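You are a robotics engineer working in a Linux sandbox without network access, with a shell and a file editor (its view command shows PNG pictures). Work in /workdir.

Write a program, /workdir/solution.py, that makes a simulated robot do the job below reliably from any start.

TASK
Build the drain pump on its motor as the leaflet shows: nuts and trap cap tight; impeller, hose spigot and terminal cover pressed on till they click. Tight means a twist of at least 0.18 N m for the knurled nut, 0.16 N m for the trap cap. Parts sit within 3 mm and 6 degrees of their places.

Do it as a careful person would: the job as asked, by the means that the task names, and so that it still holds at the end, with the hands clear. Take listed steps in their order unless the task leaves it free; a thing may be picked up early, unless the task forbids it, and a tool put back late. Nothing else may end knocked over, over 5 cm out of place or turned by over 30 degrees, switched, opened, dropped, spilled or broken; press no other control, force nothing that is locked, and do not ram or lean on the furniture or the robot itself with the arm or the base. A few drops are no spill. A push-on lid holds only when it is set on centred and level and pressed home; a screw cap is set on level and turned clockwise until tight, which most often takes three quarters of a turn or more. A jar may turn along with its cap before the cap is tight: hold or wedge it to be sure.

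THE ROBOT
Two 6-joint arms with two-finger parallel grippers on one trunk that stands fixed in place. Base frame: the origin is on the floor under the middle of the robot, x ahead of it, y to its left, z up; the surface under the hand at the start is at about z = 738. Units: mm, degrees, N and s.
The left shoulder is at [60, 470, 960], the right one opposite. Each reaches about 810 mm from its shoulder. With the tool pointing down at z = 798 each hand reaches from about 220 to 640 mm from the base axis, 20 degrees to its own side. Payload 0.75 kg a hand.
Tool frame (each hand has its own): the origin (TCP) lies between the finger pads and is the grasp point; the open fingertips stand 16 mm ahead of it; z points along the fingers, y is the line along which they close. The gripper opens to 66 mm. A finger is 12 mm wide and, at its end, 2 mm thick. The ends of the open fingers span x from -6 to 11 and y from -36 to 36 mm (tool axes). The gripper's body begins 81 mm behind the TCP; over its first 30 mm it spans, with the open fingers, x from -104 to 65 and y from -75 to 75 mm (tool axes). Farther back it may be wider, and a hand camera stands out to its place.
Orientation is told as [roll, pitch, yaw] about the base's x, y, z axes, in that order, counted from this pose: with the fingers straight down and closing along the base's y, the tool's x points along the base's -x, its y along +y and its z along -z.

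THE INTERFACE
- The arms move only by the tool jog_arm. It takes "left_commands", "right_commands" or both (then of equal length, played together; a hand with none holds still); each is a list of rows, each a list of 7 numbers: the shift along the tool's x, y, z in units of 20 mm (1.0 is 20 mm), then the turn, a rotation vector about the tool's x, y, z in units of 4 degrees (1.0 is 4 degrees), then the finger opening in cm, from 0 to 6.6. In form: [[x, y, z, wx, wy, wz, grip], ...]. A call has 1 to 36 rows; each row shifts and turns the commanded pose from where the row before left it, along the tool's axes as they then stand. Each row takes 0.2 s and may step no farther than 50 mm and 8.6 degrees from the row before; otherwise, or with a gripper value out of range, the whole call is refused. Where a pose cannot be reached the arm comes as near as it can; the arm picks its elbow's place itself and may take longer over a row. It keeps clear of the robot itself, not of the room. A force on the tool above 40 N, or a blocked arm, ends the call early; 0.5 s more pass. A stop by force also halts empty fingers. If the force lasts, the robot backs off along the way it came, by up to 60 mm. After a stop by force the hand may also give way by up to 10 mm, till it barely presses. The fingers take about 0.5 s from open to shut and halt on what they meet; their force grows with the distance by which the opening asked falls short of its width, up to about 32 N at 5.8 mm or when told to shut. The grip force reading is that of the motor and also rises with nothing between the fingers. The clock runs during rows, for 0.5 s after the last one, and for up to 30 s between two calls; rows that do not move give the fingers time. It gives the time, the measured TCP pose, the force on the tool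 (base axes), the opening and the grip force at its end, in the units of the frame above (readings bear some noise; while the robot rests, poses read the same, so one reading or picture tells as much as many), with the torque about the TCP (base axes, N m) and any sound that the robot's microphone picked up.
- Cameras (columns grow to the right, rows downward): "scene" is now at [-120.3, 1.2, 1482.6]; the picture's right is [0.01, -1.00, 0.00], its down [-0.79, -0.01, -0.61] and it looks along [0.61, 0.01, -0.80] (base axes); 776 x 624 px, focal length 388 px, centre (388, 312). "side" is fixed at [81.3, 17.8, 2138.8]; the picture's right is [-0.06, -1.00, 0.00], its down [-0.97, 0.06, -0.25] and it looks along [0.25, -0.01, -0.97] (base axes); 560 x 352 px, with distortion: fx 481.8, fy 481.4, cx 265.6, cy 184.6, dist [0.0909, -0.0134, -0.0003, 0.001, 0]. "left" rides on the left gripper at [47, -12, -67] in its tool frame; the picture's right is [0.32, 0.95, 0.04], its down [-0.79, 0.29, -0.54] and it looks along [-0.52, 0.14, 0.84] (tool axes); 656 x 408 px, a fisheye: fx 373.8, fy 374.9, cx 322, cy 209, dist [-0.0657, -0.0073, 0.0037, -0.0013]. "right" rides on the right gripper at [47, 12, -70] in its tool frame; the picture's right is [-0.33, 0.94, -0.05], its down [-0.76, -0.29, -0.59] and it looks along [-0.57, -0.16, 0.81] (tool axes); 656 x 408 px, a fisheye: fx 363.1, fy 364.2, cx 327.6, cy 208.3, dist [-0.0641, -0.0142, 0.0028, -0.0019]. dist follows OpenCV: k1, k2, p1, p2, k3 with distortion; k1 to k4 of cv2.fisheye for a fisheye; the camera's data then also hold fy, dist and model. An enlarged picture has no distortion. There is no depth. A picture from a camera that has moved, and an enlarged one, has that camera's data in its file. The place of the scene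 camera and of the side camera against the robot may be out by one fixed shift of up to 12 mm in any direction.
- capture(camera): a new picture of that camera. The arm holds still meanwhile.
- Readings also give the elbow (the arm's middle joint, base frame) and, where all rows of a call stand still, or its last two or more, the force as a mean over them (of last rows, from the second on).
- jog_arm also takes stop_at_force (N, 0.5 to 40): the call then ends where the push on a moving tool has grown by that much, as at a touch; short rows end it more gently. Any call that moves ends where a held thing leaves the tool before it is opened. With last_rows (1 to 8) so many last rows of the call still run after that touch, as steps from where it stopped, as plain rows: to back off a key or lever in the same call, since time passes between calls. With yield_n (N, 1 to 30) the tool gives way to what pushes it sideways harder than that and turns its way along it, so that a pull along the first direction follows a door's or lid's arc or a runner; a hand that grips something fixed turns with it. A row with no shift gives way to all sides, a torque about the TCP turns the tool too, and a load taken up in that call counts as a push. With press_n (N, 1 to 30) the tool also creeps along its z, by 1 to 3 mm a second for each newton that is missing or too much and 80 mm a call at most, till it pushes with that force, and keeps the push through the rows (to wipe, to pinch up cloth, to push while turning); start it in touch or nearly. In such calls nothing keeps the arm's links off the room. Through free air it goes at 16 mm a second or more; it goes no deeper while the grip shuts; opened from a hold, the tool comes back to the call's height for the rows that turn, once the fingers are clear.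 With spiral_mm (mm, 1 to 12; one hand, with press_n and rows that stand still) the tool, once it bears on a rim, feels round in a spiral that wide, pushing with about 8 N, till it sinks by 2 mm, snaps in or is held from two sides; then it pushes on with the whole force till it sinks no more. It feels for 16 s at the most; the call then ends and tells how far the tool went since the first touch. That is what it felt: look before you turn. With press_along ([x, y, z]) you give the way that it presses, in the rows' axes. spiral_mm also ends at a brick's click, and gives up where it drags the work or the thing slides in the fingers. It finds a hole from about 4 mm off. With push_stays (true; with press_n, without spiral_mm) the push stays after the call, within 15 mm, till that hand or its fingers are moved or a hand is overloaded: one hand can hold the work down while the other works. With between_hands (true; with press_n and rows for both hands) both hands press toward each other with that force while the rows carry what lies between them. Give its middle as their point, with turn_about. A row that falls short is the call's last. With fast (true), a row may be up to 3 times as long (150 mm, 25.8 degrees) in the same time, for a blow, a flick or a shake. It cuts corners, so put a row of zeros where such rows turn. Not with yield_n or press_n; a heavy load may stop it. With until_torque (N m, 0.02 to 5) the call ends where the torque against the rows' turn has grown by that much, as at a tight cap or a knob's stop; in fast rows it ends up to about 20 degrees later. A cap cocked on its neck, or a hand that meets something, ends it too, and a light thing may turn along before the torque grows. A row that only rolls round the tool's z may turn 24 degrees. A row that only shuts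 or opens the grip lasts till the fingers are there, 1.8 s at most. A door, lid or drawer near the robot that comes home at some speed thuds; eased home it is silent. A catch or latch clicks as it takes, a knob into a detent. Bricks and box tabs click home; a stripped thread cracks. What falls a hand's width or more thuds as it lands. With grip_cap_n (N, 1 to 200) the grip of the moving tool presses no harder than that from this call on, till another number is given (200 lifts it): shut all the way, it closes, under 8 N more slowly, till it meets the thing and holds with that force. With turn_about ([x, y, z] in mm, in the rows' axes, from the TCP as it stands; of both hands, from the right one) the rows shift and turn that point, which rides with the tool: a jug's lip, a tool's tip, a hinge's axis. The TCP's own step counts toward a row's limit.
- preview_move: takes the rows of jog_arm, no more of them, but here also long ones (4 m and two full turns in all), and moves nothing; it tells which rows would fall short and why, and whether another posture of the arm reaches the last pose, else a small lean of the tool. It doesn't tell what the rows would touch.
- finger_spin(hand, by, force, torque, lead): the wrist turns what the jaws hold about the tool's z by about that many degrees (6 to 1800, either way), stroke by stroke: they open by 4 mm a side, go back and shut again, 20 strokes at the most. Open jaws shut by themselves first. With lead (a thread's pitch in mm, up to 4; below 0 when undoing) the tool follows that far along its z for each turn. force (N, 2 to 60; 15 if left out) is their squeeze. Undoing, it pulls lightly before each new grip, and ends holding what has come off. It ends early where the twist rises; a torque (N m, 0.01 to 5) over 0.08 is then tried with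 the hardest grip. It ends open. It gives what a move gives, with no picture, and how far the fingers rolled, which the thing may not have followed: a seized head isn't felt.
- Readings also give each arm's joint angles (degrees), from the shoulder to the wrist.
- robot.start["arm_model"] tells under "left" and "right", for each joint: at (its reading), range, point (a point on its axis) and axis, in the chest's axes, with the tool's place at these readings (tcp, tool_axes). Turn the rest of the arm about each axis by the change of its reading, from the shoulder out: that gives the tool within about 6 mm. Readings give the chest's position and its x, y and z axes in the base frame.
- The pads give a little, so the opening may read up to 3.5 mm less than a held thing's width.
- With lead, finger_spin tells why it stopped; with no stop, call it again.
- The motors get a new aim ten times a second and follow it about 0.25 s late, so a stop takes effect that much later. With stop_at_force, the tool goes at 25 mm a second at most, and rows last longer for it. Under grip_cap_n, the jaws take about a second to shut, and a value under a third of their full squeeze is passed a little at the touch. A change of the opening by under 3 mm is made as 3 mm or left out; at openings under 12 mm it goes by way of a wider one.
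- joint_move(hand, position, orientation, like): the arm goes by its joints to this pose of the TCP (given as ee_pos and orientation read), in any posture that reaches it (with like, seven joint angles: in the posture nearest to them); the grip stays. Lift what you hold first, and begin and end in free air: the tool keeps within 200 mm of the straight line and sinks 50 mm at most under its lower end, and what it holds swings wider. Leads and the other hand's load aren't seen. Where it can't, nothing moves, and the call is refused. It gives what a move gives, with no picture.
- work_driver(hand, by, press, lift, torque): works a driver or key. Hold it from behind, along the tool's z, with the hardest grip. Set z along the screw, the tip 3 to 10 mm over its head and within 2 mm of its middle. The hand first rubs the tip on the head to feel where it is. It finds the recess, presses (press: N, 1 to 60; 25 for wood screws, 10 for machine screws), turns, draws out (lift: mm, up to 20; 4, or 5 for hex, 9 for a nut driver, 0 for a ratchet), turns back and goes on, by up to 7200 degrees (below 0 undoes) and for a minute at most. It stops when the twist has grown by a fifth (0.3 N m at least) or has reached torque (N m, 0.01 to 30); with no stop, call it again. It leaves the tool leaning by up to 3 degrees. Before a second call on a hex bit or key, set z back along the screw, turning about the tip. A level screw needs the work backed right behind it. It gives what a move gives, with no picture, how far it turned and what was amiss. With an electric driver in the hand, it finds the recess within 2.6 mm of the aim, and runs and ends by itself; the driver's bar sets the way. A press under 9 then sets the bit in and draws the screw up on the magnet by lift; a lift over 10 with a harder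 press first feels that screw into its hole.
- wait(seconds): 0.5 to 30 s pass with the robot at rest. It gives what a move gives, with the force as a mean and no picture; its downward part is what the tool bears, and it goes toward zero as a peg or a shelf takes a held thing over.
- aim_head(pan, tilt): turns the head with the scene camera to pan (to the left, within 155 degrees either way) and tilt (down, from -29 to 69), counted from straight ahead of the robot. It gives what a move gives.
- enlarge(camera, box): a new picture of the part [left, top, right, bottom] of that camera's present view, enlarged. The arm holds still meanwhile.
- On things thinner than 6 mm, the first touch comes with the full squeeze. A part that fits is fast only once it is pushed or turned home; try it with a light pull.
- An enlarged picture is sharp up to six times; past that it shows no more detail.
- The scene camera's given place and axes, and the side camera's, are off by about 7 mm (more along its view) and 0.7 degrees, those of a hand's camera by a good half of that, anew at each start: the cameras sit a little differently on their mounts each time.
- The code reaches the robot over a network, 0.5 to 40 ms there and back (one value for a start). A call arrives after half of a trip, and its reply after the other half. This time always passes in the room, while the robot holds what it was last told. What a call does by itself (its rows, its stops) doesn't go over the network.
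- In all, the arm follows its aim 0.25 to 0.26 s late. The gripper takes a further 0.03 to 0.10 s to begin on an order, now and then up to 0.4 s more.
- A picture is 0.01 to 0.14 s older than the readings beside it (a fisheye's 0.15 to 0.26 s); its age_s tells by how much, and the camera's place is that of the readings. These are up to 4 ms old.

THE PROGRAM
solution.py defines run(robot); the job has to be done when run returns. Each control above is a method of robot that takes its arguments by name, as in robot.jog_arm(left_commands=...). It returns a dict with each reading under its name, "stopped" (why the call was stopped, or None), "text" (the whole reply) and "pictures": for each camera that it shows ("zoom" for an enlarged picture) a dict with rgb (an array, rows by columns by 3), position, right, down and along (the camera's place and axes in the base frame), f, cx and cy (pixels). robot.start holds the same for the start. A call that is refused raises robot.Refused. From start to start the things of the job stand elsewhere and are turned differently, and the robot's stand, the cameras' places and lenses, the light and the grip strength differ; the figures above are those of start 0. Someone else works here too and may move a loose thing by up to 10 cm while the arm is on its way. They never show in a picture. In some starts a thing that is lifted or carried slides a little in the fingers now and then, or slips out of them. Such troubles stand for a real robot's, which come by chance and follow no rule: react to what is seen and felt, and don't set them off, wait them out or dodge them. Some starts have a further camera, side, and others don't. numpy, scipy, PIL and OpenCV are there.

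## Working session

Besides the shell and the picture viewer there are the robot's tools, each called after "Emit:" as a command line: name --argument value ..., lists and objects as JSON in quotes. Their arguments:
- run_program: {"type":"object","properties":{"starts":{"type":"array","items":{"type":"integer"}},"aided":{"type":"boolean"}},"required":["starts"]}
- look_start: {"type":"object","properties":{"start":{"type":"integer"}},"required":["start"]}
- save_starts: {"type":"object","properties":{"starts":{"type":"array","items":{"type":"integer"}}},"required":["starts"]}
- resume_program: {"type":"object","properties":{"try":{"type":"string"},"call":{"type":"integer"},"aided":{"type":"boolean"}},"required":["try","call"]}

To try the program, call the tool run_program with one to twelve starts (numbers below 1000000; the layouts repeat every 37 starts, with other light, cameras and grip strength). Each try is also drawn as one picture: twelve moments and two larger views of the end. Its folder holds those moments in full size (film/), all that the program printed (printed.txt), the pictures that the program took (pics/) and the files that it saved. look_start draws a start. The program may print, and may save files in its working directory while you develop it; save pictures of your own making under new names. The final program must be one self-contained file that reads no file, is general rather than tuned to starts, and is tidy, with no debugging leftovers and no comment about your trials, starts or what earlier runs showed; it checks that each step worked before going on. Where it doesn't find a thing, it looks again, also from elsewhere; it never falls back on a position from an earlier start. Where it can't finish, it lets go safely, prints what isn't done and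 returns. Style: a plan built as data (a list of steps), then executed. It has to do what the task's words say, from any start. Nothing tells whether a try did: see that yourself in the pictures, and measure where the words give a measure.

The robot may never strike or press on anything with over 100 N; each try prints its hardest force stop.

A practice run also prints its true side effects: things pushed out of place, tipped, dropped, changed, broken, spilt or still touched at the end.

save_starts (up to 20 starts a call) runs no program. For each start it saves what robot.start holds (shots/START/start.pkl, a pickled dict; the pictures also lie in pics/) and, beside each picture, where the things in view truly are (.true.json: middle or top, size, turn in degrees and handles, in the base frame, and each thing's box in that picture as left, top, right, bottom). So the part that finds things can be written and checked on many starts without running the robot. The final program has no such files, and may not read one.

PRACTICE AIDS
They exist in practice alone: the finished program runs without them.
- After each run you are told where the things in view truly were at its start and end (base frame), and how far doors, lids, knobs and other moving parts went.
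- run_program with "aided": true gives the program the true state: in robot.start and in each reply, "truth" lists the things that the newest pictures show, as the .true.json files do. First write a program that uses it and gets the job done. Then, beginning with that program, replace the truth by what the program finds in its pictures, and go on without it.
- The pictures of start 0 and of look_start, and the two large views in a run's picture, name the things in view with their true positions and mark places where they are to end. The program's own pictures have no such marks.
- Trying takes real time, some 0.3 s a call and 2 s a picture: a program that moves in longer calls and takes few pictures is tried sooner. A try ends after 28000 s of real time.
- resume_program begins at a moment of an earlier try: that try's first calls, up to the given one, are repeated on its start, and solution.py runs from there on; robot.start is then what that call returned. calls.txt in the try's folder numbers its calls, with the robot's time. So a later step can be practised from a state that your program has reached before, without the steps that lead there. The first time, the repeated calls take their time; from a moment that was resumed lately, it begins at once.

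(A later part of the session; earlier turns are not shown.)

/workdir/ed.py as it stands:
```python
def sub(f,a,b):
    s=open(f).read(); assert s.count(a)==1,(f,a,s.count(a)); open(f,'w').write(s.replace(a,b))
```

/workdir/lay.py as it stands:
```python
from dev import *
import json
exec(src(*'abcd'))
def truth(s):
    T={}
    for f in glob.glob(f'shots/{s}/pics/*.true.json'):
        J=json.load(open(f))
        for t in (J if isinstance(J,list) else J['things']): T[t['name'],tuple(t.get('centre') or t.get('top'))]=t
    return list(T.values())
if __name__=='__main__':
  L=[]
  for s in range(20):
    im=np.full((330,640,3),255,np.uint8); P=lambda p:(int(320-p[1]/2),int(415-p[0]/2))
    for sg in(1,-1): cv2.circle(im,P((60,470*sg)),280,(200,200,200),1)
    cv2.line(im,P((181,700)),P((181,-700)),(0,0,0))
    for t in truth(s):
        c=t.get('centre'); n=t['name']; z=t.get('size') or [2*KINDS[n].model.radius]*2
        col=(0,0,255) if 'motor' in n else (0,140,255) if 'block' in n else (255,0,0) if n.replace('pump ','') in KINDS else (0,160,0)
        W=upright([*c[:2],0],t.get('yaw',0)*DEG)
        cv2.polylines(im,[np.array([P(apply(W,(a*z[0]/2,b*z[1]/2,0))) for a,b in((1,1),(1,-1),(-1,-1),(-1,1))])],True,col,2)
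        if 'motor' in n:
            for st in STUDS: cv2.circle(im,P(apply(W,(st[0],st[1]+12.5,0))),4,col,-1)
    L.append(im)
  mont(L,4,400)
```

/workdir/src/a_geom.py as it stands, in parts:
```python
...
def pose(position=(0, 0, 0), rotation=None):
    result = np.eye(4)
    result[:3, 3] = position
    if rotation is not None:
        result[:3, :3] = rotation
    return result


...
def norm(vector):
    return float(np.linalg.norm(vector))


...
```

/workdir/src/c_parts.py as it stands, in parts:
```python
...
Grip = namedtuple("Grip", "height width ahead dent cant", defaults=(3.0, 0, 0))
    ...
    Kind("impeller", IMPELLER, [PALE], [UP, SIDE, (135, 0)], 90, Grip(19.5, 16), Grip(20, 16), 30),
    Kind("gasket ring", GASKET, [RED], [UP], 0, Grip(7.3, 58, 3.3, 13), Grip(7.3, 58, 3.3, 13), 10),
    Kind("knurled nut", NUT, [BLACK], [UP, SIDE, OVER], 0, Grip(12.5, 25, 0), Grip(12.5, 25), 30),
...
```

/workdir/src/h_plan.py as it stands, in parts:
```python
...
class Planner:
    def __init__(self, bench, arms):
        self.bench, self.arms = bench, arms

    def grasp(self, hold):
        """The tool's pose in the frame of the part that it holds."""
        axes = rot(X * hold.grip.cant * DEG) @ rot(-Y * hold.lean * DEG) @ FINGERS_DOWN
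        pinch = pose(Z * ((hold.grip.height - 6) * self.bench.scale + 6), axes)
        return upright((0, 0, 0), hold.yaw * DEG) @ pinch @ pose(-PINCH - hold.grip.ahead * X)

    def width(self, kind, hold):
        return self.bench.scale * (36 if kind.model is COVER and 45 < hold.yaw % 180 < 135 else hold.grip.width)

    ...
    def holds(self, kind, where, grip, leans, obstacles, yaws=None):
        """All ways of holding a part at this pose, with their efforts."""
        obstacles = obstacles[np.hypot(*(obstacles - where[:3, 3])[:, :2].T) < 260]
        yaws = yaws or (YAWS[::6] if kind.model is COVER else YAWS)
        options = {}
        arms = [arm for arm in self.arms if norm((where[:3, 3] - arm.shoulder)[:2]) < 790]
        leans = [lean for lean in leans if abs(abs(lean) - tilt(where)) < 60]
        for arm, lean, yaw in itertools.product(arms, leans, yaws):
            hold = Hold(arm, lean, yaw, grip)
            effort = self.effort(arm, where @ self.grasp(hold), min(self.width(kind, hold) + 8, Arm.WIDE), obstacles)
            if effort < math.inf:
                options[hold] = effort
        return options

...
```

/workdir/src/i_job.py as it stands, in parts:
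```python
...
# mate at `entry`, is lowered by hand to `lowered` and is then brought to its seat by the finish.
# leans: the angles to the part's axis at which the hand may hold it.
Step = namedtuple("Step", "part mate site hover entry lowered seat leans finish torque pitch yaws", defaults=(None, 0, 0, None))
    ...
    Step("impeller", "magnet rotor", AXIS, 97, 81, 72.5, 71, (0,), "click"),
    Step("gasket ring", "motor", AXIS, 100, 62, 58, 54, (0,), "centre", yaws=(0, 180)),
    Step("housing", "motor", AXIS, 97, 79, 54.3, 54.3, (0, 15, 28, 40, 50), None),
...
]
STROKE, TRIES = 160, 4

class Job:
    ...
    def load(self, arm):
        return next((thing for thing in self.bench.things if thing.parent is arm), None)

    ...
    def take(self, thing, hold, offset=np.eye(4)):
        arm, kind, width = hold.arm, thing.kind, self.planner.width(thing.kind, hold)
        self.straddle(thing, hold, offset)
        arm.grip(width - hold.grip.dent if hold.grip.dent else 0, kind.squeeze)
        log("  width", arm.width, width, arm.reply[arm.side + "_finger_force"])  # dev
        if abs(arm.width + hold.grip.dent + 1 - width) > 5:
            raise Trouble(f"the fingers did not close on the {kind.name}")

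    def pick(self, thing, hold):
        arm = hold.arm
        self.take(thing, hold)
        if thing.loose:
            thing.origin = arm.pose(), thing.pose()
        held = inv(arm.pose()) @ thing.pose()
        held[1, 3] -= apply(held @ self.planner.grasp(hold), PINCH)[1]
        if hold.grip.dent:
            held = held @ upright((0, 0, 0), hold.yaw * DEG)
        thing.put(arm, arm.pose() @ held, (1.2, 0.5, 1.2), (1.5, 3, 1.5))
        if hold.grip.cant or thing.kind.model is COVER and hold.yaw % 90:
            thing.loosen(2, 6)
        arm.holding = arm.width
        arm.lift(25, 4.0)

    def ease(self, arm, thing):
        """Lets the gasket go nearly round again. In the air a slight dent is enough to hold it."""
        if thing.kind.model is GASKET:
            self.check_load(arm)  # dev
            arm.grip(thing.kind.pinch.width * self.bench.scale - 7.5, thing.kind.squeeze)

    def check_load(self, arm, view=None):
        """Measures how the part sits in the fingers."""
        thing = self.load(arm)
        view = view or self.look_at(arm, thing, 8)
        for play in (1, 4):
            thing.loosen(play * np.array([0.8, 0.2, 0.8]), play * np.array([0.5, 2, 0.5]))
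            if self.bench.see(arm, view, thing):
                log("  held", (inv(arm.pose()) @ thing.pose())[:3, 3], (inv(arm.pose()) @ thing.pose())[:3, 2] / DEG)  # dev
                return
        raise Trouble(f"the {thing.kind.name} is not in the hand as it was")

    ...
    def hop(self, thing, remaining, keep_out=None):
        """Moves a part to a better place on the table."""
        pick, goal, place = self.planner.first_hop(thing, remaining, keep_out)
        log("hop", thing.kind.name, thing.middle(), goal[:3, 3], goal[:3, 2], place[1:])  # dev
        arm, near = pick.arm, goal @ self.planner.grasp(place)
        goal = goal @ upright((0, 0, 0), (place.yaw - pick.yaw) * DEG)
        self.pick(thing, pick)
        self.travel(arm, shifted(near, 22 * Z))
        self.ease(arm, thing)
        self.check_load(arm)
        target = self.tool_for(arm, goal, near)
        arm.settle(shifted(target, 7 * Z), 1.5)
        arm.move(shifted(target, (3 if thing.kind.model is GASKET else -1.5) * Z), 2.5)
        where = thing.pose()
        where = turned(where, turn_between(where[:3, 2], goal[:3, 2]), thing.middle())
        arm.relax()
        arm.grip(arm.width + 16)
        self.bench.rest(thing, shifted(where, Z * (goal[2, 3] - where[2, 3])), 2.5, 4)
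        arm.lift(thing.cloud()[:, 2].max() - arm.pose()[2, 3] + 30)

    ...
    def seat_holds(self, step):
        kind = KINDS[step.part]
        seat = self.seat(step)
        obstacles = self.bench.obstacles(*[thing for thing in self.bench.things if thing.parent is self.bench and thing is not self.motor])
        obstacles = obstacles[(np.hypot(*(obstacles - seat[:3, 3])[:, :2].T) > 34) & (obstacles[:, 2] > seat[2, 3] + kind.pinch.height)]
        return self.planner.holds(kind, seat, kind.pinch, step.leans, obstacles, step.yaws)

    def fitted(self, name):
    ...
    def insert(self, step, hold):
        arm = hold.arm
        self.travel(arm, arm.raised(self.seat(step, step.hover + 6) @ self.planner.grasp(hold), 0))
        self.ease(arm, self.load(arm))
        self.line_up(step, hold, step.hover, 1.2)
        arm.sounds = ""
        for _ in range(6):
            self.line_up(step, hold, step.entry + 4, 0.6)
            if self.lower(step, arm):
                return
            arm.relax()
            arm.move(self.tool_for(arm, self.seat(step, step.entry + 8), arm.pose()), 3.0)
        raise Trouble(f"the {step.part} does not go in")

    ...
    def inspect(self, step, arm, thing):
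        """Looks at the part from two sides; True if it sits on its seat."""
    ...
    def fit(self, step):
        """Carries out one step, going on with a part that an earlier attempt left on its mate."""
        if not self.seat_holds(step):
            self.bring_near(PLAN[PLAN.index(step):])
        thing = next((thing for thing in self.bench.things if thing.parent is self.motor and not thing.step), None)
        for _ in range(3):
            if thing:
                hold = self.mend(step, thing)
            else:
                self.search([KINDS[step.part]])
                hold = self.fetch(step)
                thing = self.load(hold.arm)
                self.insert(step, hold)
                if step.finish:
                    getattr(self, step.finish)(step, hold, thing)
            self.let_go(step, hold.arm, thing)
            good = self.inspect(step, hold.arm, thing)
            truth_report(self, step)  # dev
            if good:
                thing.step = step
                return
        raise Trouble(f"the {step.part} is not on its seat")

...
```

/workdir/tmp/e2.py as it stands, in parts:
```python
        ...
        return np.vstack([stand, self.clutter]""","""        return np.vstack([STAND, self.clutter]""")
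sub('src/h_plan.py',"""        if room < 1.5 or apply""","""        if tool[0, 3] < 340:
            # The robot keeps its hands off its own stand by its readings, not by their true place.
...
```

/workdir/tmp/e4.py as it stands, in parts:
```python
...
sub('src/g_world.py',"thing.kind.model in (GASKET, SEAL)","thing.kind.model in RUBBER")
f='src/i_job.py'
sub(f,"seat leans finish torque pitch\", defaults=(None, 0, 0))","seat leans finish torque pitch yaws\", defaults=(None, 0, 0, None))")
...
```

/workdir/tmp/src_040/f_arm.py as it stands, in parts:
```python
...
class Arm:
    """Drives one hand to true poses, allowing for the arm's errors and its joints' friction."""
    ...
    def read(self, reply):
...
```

```bash
cd /workdir && cat devtail.py exp9.py gl.sh lg.sh build.py ed.py
```

```text
import pickle,time,io,os,sys,types,traceback
np.set_printoptions(precision=2,suppress=True,linewidth=200)
DEV=types.SimpleNamespace(n=0,t=0,pic=0,file=None,truth=None,job=None)
def log(*a):
    if DEV.file is None: DEV.file=open('log.txt','w')
    print('%d %.0f'%(DEV.n,DEV.t),*[round(float(x),2) if isinstance(x,(float,np.floating)) else x for x in a],file=DEV.file,flush=True)
def show(view,thing,fit,others,seen,before):
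    if not hasattr(view,'im'):
        DEV.pic+=1; view.no=DEV.pic; view.im=(255*(view.rgb[:,:,::-1]/255.)**.65).astype(np.uint8).copy()
        cv2.drawContours(view.im,cv2.findContours(1-view.free,cv2.RETR_LIST,cv2.CHAIN_APPROX_SIMPLE)[0],-1,(160,80,0),1)
    for p in view.samples(thing.model,fit.pose,others,9)[0]: cv2.circle(view.im,(int(p[0]*16),int(p[1]*16)),14,(0,255,0) if seen else (0,0,255),-1,cv2.LINE_AA,4)
    os.makedirs('v',exist_ok=True); cv2.imwrite('v/%03d.jpg'%view.no,view.im)
    log('  see',view.no,thing.kind.name,'ok' if seen else 'NO',fit.support,fit.count,(untwist(inv(before)@fit.pose)*[1,1,1,57.3,57.3,57.3]).round(1),'range',100*(norm(apply(fit.pose,Z*thing.kind.model.height/2))/norm(apply(before,Z*thing.kind.model.height/2))-1),type(thing.parent).__name__,round(norm(before[:3,3])))
class Spy:
    def __init__(s,r): s.r=r; s.start=r.start; s.Refused=r.Refused
    def __getattr__(s,k):
        def f(**kw):
            o=getattr(s.r,k)(**kw); DEV.n+=1; DEV.t=o.get('t',DEV.t); DEV.truth=o.get('truth') or DEV.truth
            odd={k:v for k,v in o.items() if v and not k.startswith(('left','right','chest','head')) and k not in('t','text','pictures','truth')}
            if odd: log('   !',k,odd)
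            if k=='finger_spin': log('   !',o['text'][:400].split('\nt:')[0])
            return o
        return f
SHARED={**{('kind',k):v for k,v in KINDS.items()},**{('model',k):v.model for k,v in KINDS.items()}}
def checkpoint(job,name):
    class P(pickle.Pickler):
        def persistent_id(s,o):
            if isinstance(o,Spy): return 'robot'
            if isinstance(o,type) and globals().get(o.__name__) is o: return ('class',o.__name__)
            if isinstance(o,(Kind,Model)): return next(k for k,v in SHARED.items() if v is o)
    os.makedirs('cp',exist_ok=True)
    with open('cp/%s.pkl'%name,'wb') as f: P(f).dump((DEV.n,DEV.pic,job))
    log('CHECKPOINT',name,'call',DEV.n)
def restore(robot,path):
    class U(pickle.Unpickler):
        def persistent_load(s,k): return robot if k=='robot' else globals()[k[1]] if k[0]=='class' else SHARED[k]
    DEV.n,DEV.pic,job=U(open(path,'rb')).load()
    return job
NAMES={'pump motor':'motor','pump housing':'housing'}
def get_truth(job):
    T=job.robot.capture(camera='scene').get('truth') or []
    for t in T: t['name']=NAMES.get(t['name'],t['name'])
    return T
def truth_report(job,step):
    T=DEV.truth or []
    m=[t for t in T if t['name'].endswith('motor')]
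    if not m: return
    m=m[0]; s=m['size'][1]/185; M=upright([*m['centre'][:2],m['foot_top_z'][0]],m['yaw']*DEG)@pose([0,12.5*s,0])
    for t in T:
        c=apply(inv(M),t['centre'])/s-(*step.site,step.seat+KINDS[step.part].model.height/2)-np.array([5.8,12.8,0])*(step.part=='housing')
        if NAMES.get(t['name'],t['name'])==step.part and norm(c[:2])<50: log('  TRUTH',step.part,c.round(1),'tilt',t.get('tilt'),'yaw',t.get('yaw'),'motor',m['centre'][:2],m['yaw'])
def truth_moves(job):
    if not DEV.truth: return
    for t in get_truth(job):
        e=[th.middle()-t['centre'] for th in job.bench.things if th.kind.name==t['name'] and th.parent]
        if t['name'] in KINDS and min(map(norm,e),default=99)>(22 if t['name'] in('motor','housing') else 10): log('  MOVED',t['name'],t['centre'],'tilt',t.get('tilt'),'by',min(map(norm,e),default=None))
def spied(f):
    return lambda robot: f(Spy(robot))
def resumed(path,first,last=13):
    def g(robot):
        job=restore(Spy(robot),path)
        if first=='p': job.attempt(job.arrange)
        for i in range(0 if first=='p' else first,last):
            checkpoint(job,i); job.attempt(job.fit,PLAN[i])
        checkpoint(job,last); job.stand_down()
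    return g
def guarded(f):
    def g(robot):
        try: f(robot)
        except Exception as e: log(traceback.format_exc(limit=-4)); print('EXC',repr(e)[:150])
    return g
def experiment(robot):
    job=Job(robot); job.attempt(job.prepare); step=PLAN[3]
    job.attempt(job.bring_near,[step._replace(site=(0,0.01))])
    checkpoint(job,'g')
    def ring(): return next(t for t in job.bench.things if t.kind.model is GASKET)
    def hop():
        job.search([KINDS['gasket ring']]); p=ring().middle(); job.hop(ring(),lambda where: 0,np.array([p])); log('EXP hop ok')
    for i in range(5): job.attempt(hop)
    job.attempt(job.fit,step)
    job.stand_down()
r=$1; shift
for s in $*; do echo "== $s"; n=$(grep "CHECKPOINT g" runs/${r}_start$s/log.txt | cut -d' ' -f1); ./lg.sh ${r}_start$s $n "see .* (motor|magnet|shaft|housing|knurled|check|coin|trap|hose|terminal|rotor|impeller).* ok|CHECKPOINT|settle|hop |  at |Bench [2-9]..|Thing|^ " | cut -d' ' -f3- | sed -e 's/gasket ring//; s/(7.3.*//; s/\] range.*//; s/ok \([0-9.]*\) .*/\1/; s/\(\.[0-9]\)[0-9]\([] ]\)/\1\2/g; s/-5[67]\.[0-9]* *\]/]/; s/tilt None.*//'| cut -c1-100 | tr '\n' ';' | sed 's/;take/\ntake/g' | tr -s ' '| head -12; echo; done
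#!/bin/bash
# lg.sh run [from-call] [exclude regex]
awk -v n=${2:-0} '($1+0>=n || $1 !~ /^[0-9]+$/)' runs/$1/log.txt | grep -v -E "${3:-see .* ok|held|CHECKPOINT o}" | cut -c1-200 | tr -s ' '
import sys,glob,os,re
names=sys.argv[1]
code=''.join(open(f).read() for f in sorted(glob.glob('/workdir/src/*.py')) if names in('all','final') or os.path.basename(f)[0] in names)
if names=='final': code=''.join(l for l in code.splitlines(True) if not l.rstrip().endswith('# dev'))
for f in sys.argv[2:]: code+='\n\n'+(open(f).read() if f.endswith('.py') else f+'\n')
open('/workdir/solution.py','w').write(code); compile(code,'solution.py','exec')
import ast,builtins
tree=ast.parse(code); bound=set(dir(builtins))
for n in ast.walk(tree):
    if isinstance(n,ast.Name) and not isinstance(n.ctx,ast.Load): bound.add(n.id)
    elif isinstance(n,(ast.FunctionDef,ast.ClassDef,ast.ExceptHandler)): bound.add(n.name)
    elif isinstance(n,ast.arg): bound.add(n.arg)
    elif isinstance(n,ast.alias): bound.add(n.asname or n.name)
bad={n.id for n in ast.walk(tree) if isinstance(n,ast.Name)}-bound
if bad: print('UNDEFINED',bad)
exec(compile(code,'solution.py','exec'),{'__name__':'solution'}); print('import ok',len(code.splitlines()),'lines')
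def sub(f,a,b):
    s=open(f).read(); assert s.count(a)==1,(f,a,s.count(a)); open(f,'w').write(s.replace(a,b))
```

```bash
cd /workdir && cat dry.py; sed -n 150,190p src/g_xfind.py; cat src/e_est.py
```

```text
from lay import *
import sys,time,types
exec(src())
def show(*a): pass
def log(*a): pass
class R: pass
def make(s,rng=None):
    r=R(); r.start=pickle.load(open(f'shots/{s}/start.pkl','rb')); job=Dry(r); b=job.bench
    T=truth(s)
    if rng:
        S=[t for t in T if t['name'] in KINDS and t['name'] not in('gasket ring','rotor block','trap cap')]
        for t,c in zip(S,rng.permutation([t['centre'] for t in S])): t['centre']=list(c+rng.normal(0,4,3)); t['yaw']=rng.uniform(0,360)
        tru(T,'pump motor')['yaw']+=180*rng.integers(2)+rng.uniform(-8,8); tru(T,'pump housing')['yaw']+=180*rng.integers(2)
        s=rng.uniform(0,99)
    m=tru(T,'pump motor'); sc=m['size'][1]/185
    job.belief.reset('bench',[sc,m['foot_top_z'][0]],[.004,1.5])
    view=View(r.start['pictures']['scene']); job.head.told=view.told; b.ground=Chart(b,view,job.head.camera()).ground()
    for t in T:
        n=t['name'].replace('pump ','')
        if n not in KINDS: continue
        th=b.motor if n=='motor' else Thing(KINDS[n],b); W=upright([*t['centre'][:2],b.top],t.get('yaw',0)*DEG)
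        if n=='motor': W=W@pose([0,12.5*sc,0])
        else: b.things.append(th)
        if n=='housing': W=W@pose([-5.8*sc,-12.8*sc,0])
        if n=='hose spigot': W=upright([*t['centre'][:2],b.top+16.5*sc],s*77*DEG)@pose([0,0,0],rot(Y*90*DEG))@pose([0,0,-26*sc])
        b.rest(th,W,1.5,1)
    return job
class Dry(Job):
    def pick(self,thing,hold): self.held=thing; self.out.append(hold.arm.side[0].upper()+('%d'%hold.lean if hold.lean else ''))
    def hop(self,thing,remaining,keep_out=None):
        try: pick,goal,place=self.planner.first_hop(thing,remaining,keep_out)
        except Trouble:
            im=draw(self); P=lambda p:(int(320-p[1]/2),int(345-p[0]/2)); ob=self.bench.obstacles(thing)
            cv2.circle(im,P(thing.middle()),6,(0,0,0),-1)
            for p in np.vstack(self.planner.spots(thing,ob)):
                H=self.planner.holds(thing.kind,self.planner.resting(thing,p,np.eye(3)),thing.kind.waist,CARRY_LEANS,ob)
                cv2.circle(im,P(p),2,[(99,99,99),(255,0,255),(0,160,0)][len({h.arm for h in H})],-1)
            F.append(im); self.out.append('picks%d'%len(self.planner.holds(thing.kind,thing.pose(),thing.kind.waist,CARRY_LEANS,ob))); raise
        self.bench.rest(thing,goal@upright((0,0,0),(place.yaw-pick.yaw)*DEG),1,1); self.out.append(pick.arm.side[0]+'%d'%pick.lean)
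    def draw(self,pull):
        m=self.bench.motor; W0=m.pose(); W=pull.stage
        self.bench.rest(m,W,1,1); self.out.append('PULL%s%d,lean%d,rot%d,c%d'%(pull.hold.arm.side[0],norm((W-W0)[:3,3]),pull.hold.lean,rotvec(inv(W0)@W)[2]/DEG,pull.cost))
def draw(job):
    im=np.full((260,640,3),255,np.uint8); P=lambda p:(int(320-p[1]/2),int(345-p[0]/2))
    for sg in(1,-1): cv2.circle(im,P((60,470*sg)),280,(200,200,200),1)
    for p in job.bench.ground: cv2.circle(im,P(p),1,(170,220,170),-1)
    for t in job.bench.things: cv2.polylines(im,[cv2.convexHull(np.array([P(p) for p in t.cloud()]))],True,(0,0,255) if t.kind.name=='motor' else (255,0,0) if t.kind.waist else (0,140,255),2)
    return im
L=[];F=[]
for s in [int(a) for a in sys.argv[1:]] or range(20):
    job=make(s%20,np.random.default_rng(s) if s>19 else None); job.out=[]; t0=time.time()
    try:
        job.bring_near(PLAN); job.make_room(PLAN); L.append(draw(job))
        for step in PLAN:
            job.out.append('|'+step.part.split()[-1][:3])
            try:
                hold=job.fetch(step); th=job.held
            except Trouble as e:
                if 'in sight' not in str(e): job.out.append('!!'+str(e))
                th=next((t for t in job.bench.things if t.loose and t.kind.name==step.part),None)
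                if not th: th=Thing(KINDS[step.part],job.bench); job.bench.things.append(th)
            th.put(job.motor,job.seat(step),1,1); th.step=step
    except Trouble as e: job.out.append('!!'+str(e))
    o=' '.join(job.out); print(s,'%.0fs'%(time.time()-t0),o if '!!' in o or os.environ.get('V') else o.split('|')[0],flush=True)
mont(F,3,500) if F else mont(L,4,400)
                spread = spread_about(pose(Z * kind.model.height / 2, where[:3, :3].T), (shift, shift, 0), (0, 0, 6))
                start = self.bench.nominal(inv(self.camera) @ where)
                fit = self.view.find(kind.model, start, np.c_[spread, np.r_[inv(start)[:3, 3] * self.bench.doubt, 0, 0, 0]])
                found = self.camera @ fit.pose
                where = self.placed(kind, self.cell(apply(found, Z * kind.model.height / 2)), found[:3, :3])
                results.append((likeness + (fit.support - 0.3) * (fit.count / 150) ** 0.4 - (0.02 if kind in self.bench.fallen else 0.15) * bool(rank), likeness + fit.support, where))
        return max(results, key=lambda result: result[0])[1:]

    def clutter(self):
        """Points on the fronts of the large things that stand on the table and are no part of the job."""
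        wood = cv2.morphologyEx(np.uint8(self.wood), cv2.MORPH_OPEN, np.ones((25, 25)))
        table = cv2.erode(self.table, np.ones((81, 81)), borderValue=0)
        bulk = cv2.morphologyEx(np.uint8(~self.wood & (self.colours != UNSEEN)), cv2.MORPH_CLOSE, np.ones((9, 9)))
        bulk = cv2.morphologyEx(bulk, cv2.MORPH_OPEN, np.ones((25, 25))) & (cv2.blur(np.float32(self.colours == BLACK), (61, 61)) < 0.35)
        points = [np.zeros((0, 3))]
        for cell in np.argwhere((bulk & table)[::12, ::12]) * 12:
            foot = cell + self.CORNER
            way, far = unit(foot - self.eye[:2]), norm(foot - self.eye[:2])
            ray = tuple(np.clip(cell + np.outer(np.arange(-30, 620, 10), way), 0, np.subtract(self.SIZE, 1)).astype(int).T)
            if foot[0] > 480 and abs(foot[1]) < 660 and not bulk[ray][:3].all():
                length = 10 * np.argmax(np.r_[(wood & table)[ray][3:], 1])
                points.append([(*foot, z) for z in self.bench.top + np.arange(0, (self.eye[2] - self.bench.top) * length / (far + length) + 9, 18)])
        return np.vstack(points)

    def ground(self):
        """A grid of places that lie well inside the table's edges."""
        cells = np.argwhere(cv2.erode(self.table, np.ones((61, 61)), borderValue=0)[::12, ::12]) * 12.0
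        # The floor in front of the table may have its colour, but is darker.
        light, columns = cv2.blur(self.light, (9, 9)), np.arange(230, 1330, 8)
        steps = (np.clip(light[12:] - light[:-12], 0, 0.35) - 0.15) * (self.colours[12:] == WOOD)
        for slope in np.linspace(-0.2, 0.2, 81):
            rows = np.clip(np.arange(20, 260, 2)[:, None] + slope * (columns - 780), 0, None).astype(int)
            for row in 26 + 2 * np.flatnonzero(steps[rows, columns].sum(1) > 7):
                cells = cells[cells[:, 0] > row + slope * (cells[:, 1] - 780) + 36]
        return cells + self.CORNER


def take_stock(bench, eye, view, ruled_out=()):
    """Checks the known things against a picture, forgets those that are gone and looks for all that are missing."""
    chart, motor = Chart(bench, view, eye.camera()), bench.motor
    if motor.parent:


# ---------------------------------------------------------------- what is known, and how well

class Belief:
    """One Kalman filter over the errors of arms and cameras and the places of the things."""

    def __init__(self):
        self.state, self.covariance, self.slots = np.zeros(0), np.zeros((0, 0)), {}

    def __getitem__(self, key):
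        return self.state[self.slots[key]]

    def reset(self, key, value, deviation):
        if key not in self.slots:
            self.slots[key] = len(self.state) + np.arange(len(deviation))
            self.state = np.r_[self.state, np.zeros(len(deviation))]
            self.covariance = np.pad(self.covariance, (0, len(deviation)))
        at = self.slots[key]
        self.state[at] = value
        self.covariance[at] = self.covariance[:, at] = 0
        self.loosen(key, deviation)

    def deviation(self, key):
        return np.sqrt(self.covariance.diagonal()[self.slots[key]])

    def loosen(self, key, deviation):
        self.covariance[self.slots[key], self.slots[key]] += np.square(deviation)

    def fade(self, key, share, deviation):
        at = self.slots[key]
        self.state[at] *= share
        self.covariance[at] *= share
        self.covariance[:, at] *= share
        self.loosen(key, np.multiply(deviation, math.sqrt(1 - share ** 2)))

    def _slope(self, predict, keys):
        back, slope = inv(predict()), np.zeros((6, len(self.state)))
        for i in np.concatenate([self.slots[key] for key in keys]):
            self.state[i] += 1e-5
            slope[:, i] = untwist(back @ predict()) * 1e5
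            self.state[i] -= 1e-5
        return slope

    def spread(self, predict, keys):
        """Twists of one standard deviation of a predicted pose."""
        slope = self._slope(predict, keys)
        sizes, axes = np.linalg.eigh(slope @ self.covariance @ slope.T)
        return axes * np.sqrt(np.maximum(sizes, 1e-12))

    def update(self, predict, keys, fit, size, blur=0.16):
        """Takes in the fitted pose of a model of this size that is true to `blur` mm, unless it contradicts the belief."""
        sizes, axes = np.linalg.eigh(fit.information)
        whiten, before = (axes * np.sqrt(np.maximum(sizes, 0))).T, self.state.copy()
        errors = blur * whiten @ np.c_[np.diag([0.5, 0.5, 1.0, *[0.7 / size] * 3]), np.r_[inv(fit.pose)[:3, 3] / size, 0, 0, 0]]
        noise = np.eye(6) + errors @ errors.T
        for _ in range(4):
            slope = whiten @ self._slope(predict, keys)
            miss = whiten @ untwist(inv(predict()) @ fit.pose) + slope @ (self.state - before)
            weight = np.linalg.inv(slope @ self.covariance @ slope.T + noise)
            gain = self.covariance @ slope.T @ weight
            step = before + gain @ miss - self.state
            self.state += step
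            if norm(slope @ step) < 30:
                break
        if miss @ weight @ miss > 45:
            self.state = before
            return False
        keep = np.eye(len(before)) - gain @ slope
        self.covariance = keep @ self.covariance @ keep.T + gain @ noise @ gain.T
        return True
```

```bash
cd /workdir && ./gl.sh 048 $(ls runs | grep ^048 | sed 's/.*start//') | cut -c1-260
```

```text
== 0
motor [449.4 -91.6 738.3] 100.87
take left 0 330 ;see 20 0.66;down [ 0.6 -0.1 1.0 0.1 -0.1 0.3];width 52.5 58.8 0.4;see 21 0.51;held [ 2.7 -0.1 16.4] [ -0.7 -1.4 ]
take left 0 0 ;see 22 0.61;down [ 0.2 0.3 0.6 0.0 -0.0 0.3];width 51.5 58.7 0.6;see 23 0.56;held [ 3.0 -0.0 17.3] [ 1.1 -1.8 ]
take left 0 0 ;see 24 0.64;down [ 0.3 0.0 1.2 0.1 0.0 -0.1 ];width 51.2 58.7 0.0;see 25 0.58;held [ 3.1 -0.0 17.0] [ 3.0 -1.7 ]
take left 0 0 ;see 26 0.64;down [ 0.0 0. 0.8 -0.0 -0.0 -0. ];width 51.5 58.7 0.0;see 27 0.55;held [ 3.6 -0.0 17.1] [ 1.0 -1.6 ]
take right 0 180 ;see 28 0.45;down [-0.0 -0.2 1.1 0.1 0.2 -0.2];width 53.1 58.8 0.5;see 29 0.6;held [ 1.3 0.1 15.7] [ -1.9 0.2 ];see 30 0.61;held [ 1.1 0.1 15.7] [ -1.9 0.4 ];lowered [0.3 0.3 3.3] -0.67;see 31 0.55;held [ 1.2 -0.0 15.1] [ -4.9 0.6 ];seated Tru
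== 12
take left 0 0 ;see 14 0.7;down [-0.2 -0.3 0.2 0.1 0.0 0.1];width 46.8 53.8 0.3;see 15 0.58;held [ 3.7 0.1 17.1] [ 1.2 0.1 ]
take left 0 15 ;see 16 0.63;down [ 0.5 -0.2 0.6 0.1 0.2 0.2];width 45.4 53.8 0.1;see 17 0.53;held [ 3.2 0.0 16.8] [ 0.2 -0.5 ]
take left 0 0 ;see 18 0.55;down [1.5 0.6 1.4 0.1 0.2 0.0];width 45.6 53.8 0.2;see 19 0.55;held [ 3.0 0.2 17.1] [ 5.2 1.9 ]
take left 0 0 ;see 20 0.65;down [ 1.0 -0.0 1.5 0.1 0.3 0.2];width 46.6 53.8 0.2;see 21 0.59;held [ 2.7 0.1 16.7 ] [ 3.0 0.7 ]
take right 0 60 ;see 22 0.41;down [ 0.5 0.3 -1.5 -0.0 -0.2 -0.0];width 48.3 53.8 0.0;see 23 0.6;held [ 2.7 -0.2 18.3] [ -1.1 -0.2 ];see 24 0.58;held [ 2.7 -0.2 17.9] [ -1.0 -0.6 ];lowered [ 0.0 -0.6 4.6] 1.0;see 25 0.54;held [ 2.8 -0.2 17.5] [ -1.3 -1.1 ];seat
== 17
take left 0 30 ;see 14 0.7;down [-0.5 0.5 0.4 -0. -0.0 -0.2];width 52.4 59.6 0.0;see 15 NO 0.0 830 [ 1.6 0. 1.4 0.2 2.2 -1.6;see 15 NO 0.0 853 [ 1.4 0.1 -1.7 -0.2 -2. -1.2;TROUBLE the is not in the hand as it was;MOVED [337.0, 461.0, 753.0] ;Traceback (most re
== 2
take left 0 315 ;see 14 0.69;down [ 1.1 0.3 1.0 0.0 0.1 -0.0];width 57.6 62.6 0.0;see 15 NO 0.2 962 [ 2.7 -2.2 -4. 5.1 -7.5 2. ;see 15 0.36;held [ 3.8 -1.6 26.8] [-14.1 -3.2 -55.4]
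take left 0 0 ;see 16 0.65;down [ 0.3 -0.0 1.1 -0.0 -0.0 0.1];width 55.1 62.6 0.6;see 17 0.38;held [ 4.9 -0.5 18.7] [ -5.8 -2.7 ]
take left 0 0 ;see 18 0.68;down [ 1.4 -0.5 1.2 0.1 0.2 0.5];width 54.2 62.6 0.0;see 19 0.34;held [ 2.6 -0.7 18.6] [ -7.3 -1.8 ]
take left 0 0 ;see 20 0.57;down [ 0.5 -0.7 1.0 -0.1 0.1 0.2];width 54.9 62.6 0.2;see 21 0.49;held [ 4.4 -0.4 18.6] [ -5.3 -0.6 ];TROUBLE the way is out of reach
take left 0 0 ;see 24 0.64;down [ 0.5 0.5 1.1 -0.1 -0.1 0.2];width 57.0 62.6 0.4;see 25 0.46;held [ 4.1 -0.6 17.8] [ -7.6 -1.5 ];TROUBLE the way is out of reach
take left 0 0 ;see 28 0.6;down [ 0.5 0.1 0.9 -0.1 0.1 0.2];width 56.3 62.6 0.0;see 29 0.49;held [ 3.7 -0.5 17.9] [ -8.2 0.3 ];TROUBLE the way is out of reach
take left 0 0 ;see 32 0.67;down [ 0.0 -0.0 0.7 0.3 0.0 -0.2];width 57.1 62.6 0.1;see 33 0.45;held [ 4.5 -0.4 18.1] [ -8.4 -1.8 ];TROUBLE the way is out of reach;Traceback (most recent call last):;many attempts have failed;;
== 3
take left 0 15 ;see 14 0.67;down [-0.4 0.0 0.9 -0.0 0.1 -0.0];width 55.0 61.5 1.0;see 15 0.38;held [ 5.5 -0.4 18.4] [ -5.3 -1.8 ]
take left 0 0 ;see 16 0.49;down [-0.1 0.9 0.2 0.0 0.0 0.1];width 54.2 61.5 1.0;see 17 0.34;held [ 3.5 -0.2 17.6] [ -2.1 -0.9 ]
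take left 0 0 ;see 18 0.41;down [ 0.2 -0.0 0.6 -0.0 0.1 -0.1];width 54.0 61.5 0.3;see 19 NO 0.1 856 [2. 1.7 3.5 2.5 4.2 1.5;see 19 NO 0.2 755 [14.4 4.8 -6.2 -0.7 7.5 4.7;TROUBLE the is not in the hand as it was;MOVED [516.0, 334.0, 737.0] ;found 1.7 [515.2 339
take left 0 15 ;see 22 0.49;down [ 0.8 0.2 1.6 -0.0 0.1 -0.1];width 54.2 61.5 0.1;see 23 NO 0.2 841 [-1.1 0.4 -7.2 -1.3 4.1 0.4;see 23 NO 0.3 799 [ 2.2 1.3 -17.6 5.8 6.9 -3.1;TROUBLE the is not in the hand as it was;MOVED [514.0, 335.0, 737.0] ;Traceback (most
== 4
motor [407.0 53.4 732.2] -101.6
take left 0 285 ;see 16 0.77;down [ 0.3 -0.2 0.8 0.2 -0.0 0.1];width 49.0 57.2 0.1;see 17 0.43;held [ 2.9 -0.0 16.5] [ -1.4 -1.8 ]
take left 0 0 ;see 18 0.63;down [ 0.5 -1.0 0.5 0.0 -0.0 0.2];width 51.2 57.1 0.2;see 19 0.43;held [ 3.2 -0.0 16.8] [ -1.4 -1.6 ]
take left 0 0 ;see 20 0.61;down [ 0.6 -0.5 0.2 0.0 -0.0 -0.0];width 50.7 57.2 0.6;see 21 0.5;held [ 3.2 0.0 17.2] [ -0.3 -1.0 ]
take left 0 0 ;see 22 0.62;down [-0.0 0.2 0.0 0.0 -0.1 0.0];width 51.5 57.2 0.3;see 23 0.49;held [ 3.4 0.0 17.0] [ -3.0 -1.4 ];see 24 0.47;held [ 3.6 -0.0 16.8] [ -3.0 -2.1 ];lowered [-0.3 0.9 3.6] -0.27;see 25 0.5;held [ 3.8 -0.0 16.5] [ -4.2 -2.6 ];seated Tr
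```

```bash
cd /workdir && cp -r src tmp/src_049 && cat > tmp/e.py <<'EOF'
import sys; sys.path.insert(0,'/workdir')
from ed import sub
J='src/i_job.py'; P='src/h_plan.py'
sub('src/c_parts.py','Grip(7.3, 58, 3.3, 13), Grip(7.3, 58, 3.3, 13)','Grip(7.3, 58, 3.3, 6.5), Grip(7.3, 58, 3.3, 6.5)')
s=open(J).read()
a=s.index('    def ease('); b=s.index('    def check_load(')
open(J,'w').write(s[:a]+s[b:])
sub(J,'        self.ease(arm, thing)\n','')
sub(J,'        self.ease(arm, self.load(arm))\n','')
sub(J,'yaws=(0, 180))','yaws=(-15, 0, 15, 165, 180, 195))')
sub(J,"# leans: the angles to the part's axis at which the hand may hold it.","# leans: the angles to the part's axis at which the hand may hold it; yaws: the hand's preferred turns about it.")
sub(J,'''        return self.planner.holds(kind, seat, kind.pinch, step.leans, obstacles, step.yaws)
''','''        holds = functools.partial(self.planner.holds, kind, seat, kind.pinch, step.leans, obstacles)
        return holds(step.yaws) or holds()
''')
sub(J,'STROKE, TRIES = 160, 4','STROKE, TRIES = 160, 7')
sub(P,'        self.bench, self.arms = bench, arms\n','        self.bench, self.arms, self.tried = bench, arms, []\n')
sub(P,'''            effort = self.effort(arm, where @ self.grasp(hold), min(self.width(kind, hold) + 8, Arm.WIDE), obstacles)
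            if effort < math.inf:
                options[hold] = effort
''','''            tool = where @ self.grasp(hold)
            effort = self.effort(arm, tool, min(self.width(kind, hold) + 8, Arm.WIDE), obstacles)
            if effort < math.inf:
                # A grip that has been tried before at this place did not get the part away.
                options[hold] = effort + sum(2 * (tool[:3, 1] @ old[:3, 1]) ** 2 for old in self.tried[-2:] if norm((tool - old)[:3, 3]) < 20)
''')
sub(J,'''        arm = hold.arm
        self.take(thing, hold)
        if thing.loose:
''','''        arm = hold.arm
        self.planner.tried.append(thing.pose() @ self.planner.grasp(hold))
        self.take(thing, hold)
        if thing.loose:
''')
sub(J,'''            good = self.inspect(step, hold.arm, thing)
''','''            good = self.inspect(step, hold.arm, thing) or step.finish == "click"
''')
EOF
python tmp/e.py && python build.py all devtail.py "run=guarded(spied(run))" && V=1 timeout 500 python dry.py 2>&1 | cut -c1-250
```

```text
import ok 1896 lines
0 11s r0 r0 r0 r0 r0 PULLr113,lean15,rot-23,c204 |rot R28 |sea R |imp R |rin l15 R |hou L50 |nut R |nut R |nut R |val R |spi l90 l-40 R |str R |cap R |cov l15 R-20
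1 11s r0 PULLr85,lean0,rot21,c149 |rot L15 |sea R15 |imp r28 R |rin l0 R |hou L28 |nut R |nut l15 R |nut l15 R |val R |spi r90 r52 R |str R |cap R |cov R12
2 7s PULLr33,lean0,rot10,c83 |rot L15 |sea R |imp R |rin l0 R |hou L15 |nut R |nut L |nut l-40 R |val L |spi r90 r52 R |str R15 |cap R |cov R12
3 3s PULLr30,lean0,rot5,c76 |rot R |sea R |imp R |rin l0 R |hou L50 |nut R |nut l0 R |nut l0 R |val R |spi r52 R |str R |cap R |cov R12
4 6s r-40 r0 r15 r0 PULLr120,lean0,rot0,c192 |rot L15 |sea L15 |imp R |rin l0 r15 R |hou L28 |nut R |nut R |nut r15 R |val R |spi R |str R |cap R |cov L20
5 11s r0 PULLr104,lean0,rot-21,c225 |rot L15 |sea L15 |imp l0 r28 R |rin l0 r28 R |hou L15 |nut R |nut R |nut R |val R |spi r75 r52 R |str L28 |cap R |cov r28 L20
6 7s PULLr81,lean0,rot-10,c145 |rot R15 |sea R15 |imp l0 r28 R |rin l0 r28 R |hou L15 |nut R |nut R |nut R |val R |spi r-40 R |str R15 |cap l0 r34 R |cov r15 L20
7 5s l0 PULLl88,lean34,rot25,c190 |rot L |sea L |imp L |rin L |hou L |nut L |nut r0 L |nut r0 L |val r0 L |spi r52 L |str r0 L |cap r-40 L |cov R20
8 6s PULLr76,lean15,rot21,c155 |rot R |sea R15 |imp l0 R |rin l15 R |hou l0 R |nut R |nut R |nut R |val R15 |spi r52 R |str R15 |cap R |cov R20
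9 6s r0 r0 r0 PULLr81,lean0,rot-6,c130 |rot L28 |sea l0 R |imp R |rin l0 R |hou L28 |nut R |nut R |nut l0 R |val R |spi r52 R |str R |cap R |cov R-20
10 11s l0 l0 l0 PULLl104,lean0,rot23,c189 |rot L |sea L |imp L |rin L |hou L |nut L |nut L |nut L |val L |spi r105 r-40 L |str r0 L |cap r0 L |cov r0 L20
11 15s l0 l0 l0 PULLl142,lean28,rot-24,c241 |rot L |sea L |imp r0 L |rin L |hou L |nut L |nut L |nut r0 L |val r0 L |spi r-40 L |str L15 |cap r0 L |cov R20
12 9s PULLr68,lean0,rot-15,c138 |rot L15 |sea R15 |imp r28 R |rin l0 R |hou L28 |nut R |nut L |nut r28 R |val L |spi r-90 r-40 R |str L28 |cap R |cov R12
13 5s r0 r0 PULLr153,lean15,rot-10,c337 PULLr18,lean0,rot3,c120 |rot L28 |sea R15 |imp R |rin l0 r28 R |hou L28 |nut R |nut R |nut r34 R |val R |spi r-40 R |str R |cap r28 R |cov L-20
14 11s r0 PULLr82,lean0,rot-7,c130 |rot R |sea R15 |imp l0 R |rin l15 R |hou l0 L28 |nut R |nut R |nut l0 R |val R |spi r105 r52 R |str R15 |cap R |cov R-20
15 5s l-40 r0 PULLr152,lean28,rot-6,c597 PULLr19,lean0,rot2,c370 |rot L28 |sea l0 R15 |imp R |rin l0 r15 R |hou L40 |nut R |nut R |nut r28 R |val l15 R15 |spi r28 R |str R |cap r28 R |cov R-20
16 10s r0 r0 r0 PULLr60,lean46,rot12,c414 PULLr59,lean34,rot12,c297 PULLr97,lean15,rot21,c187 |rot l0 R |sea R15 |imp l0 R |rin l0 r28 R |hou L50 |nut R |nut R |nut l0 R |val R |spi r62 r52 R |str R |cap R |cov R-12
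17 4s PULLl19,lean0,rot4,c213 |rot L |sea R15 |imp R |rin L |hou L |nut L |nut R |nut L |val R15 |spi r52 L |str R15 |cap R |cov r15 L20
18 6s r0 r0 PULLr92,lean0,rot-8,c143 |rot L28 |sea r40 R |imp l0 R |rin l0 R |hou L40 |nut R |nut R |nut l15 R |val R15 |spi l52 R |str R |cap R |cov R-20
19 10s r0 r0 r0 r0 r90 PULLr59,lean46,rot-2,c491 PULLr67,lean40,rot20,c339 PULLr88,lean28,rot25,c209 PULLr32,lean0,rot8,c83 |rot R |sea R15 |imp l0 R |rin l0 R |hou L40 |nut R |nut R |nut R |val R |spi r52 R |str R15 |cap l15 R |cov R-12
```

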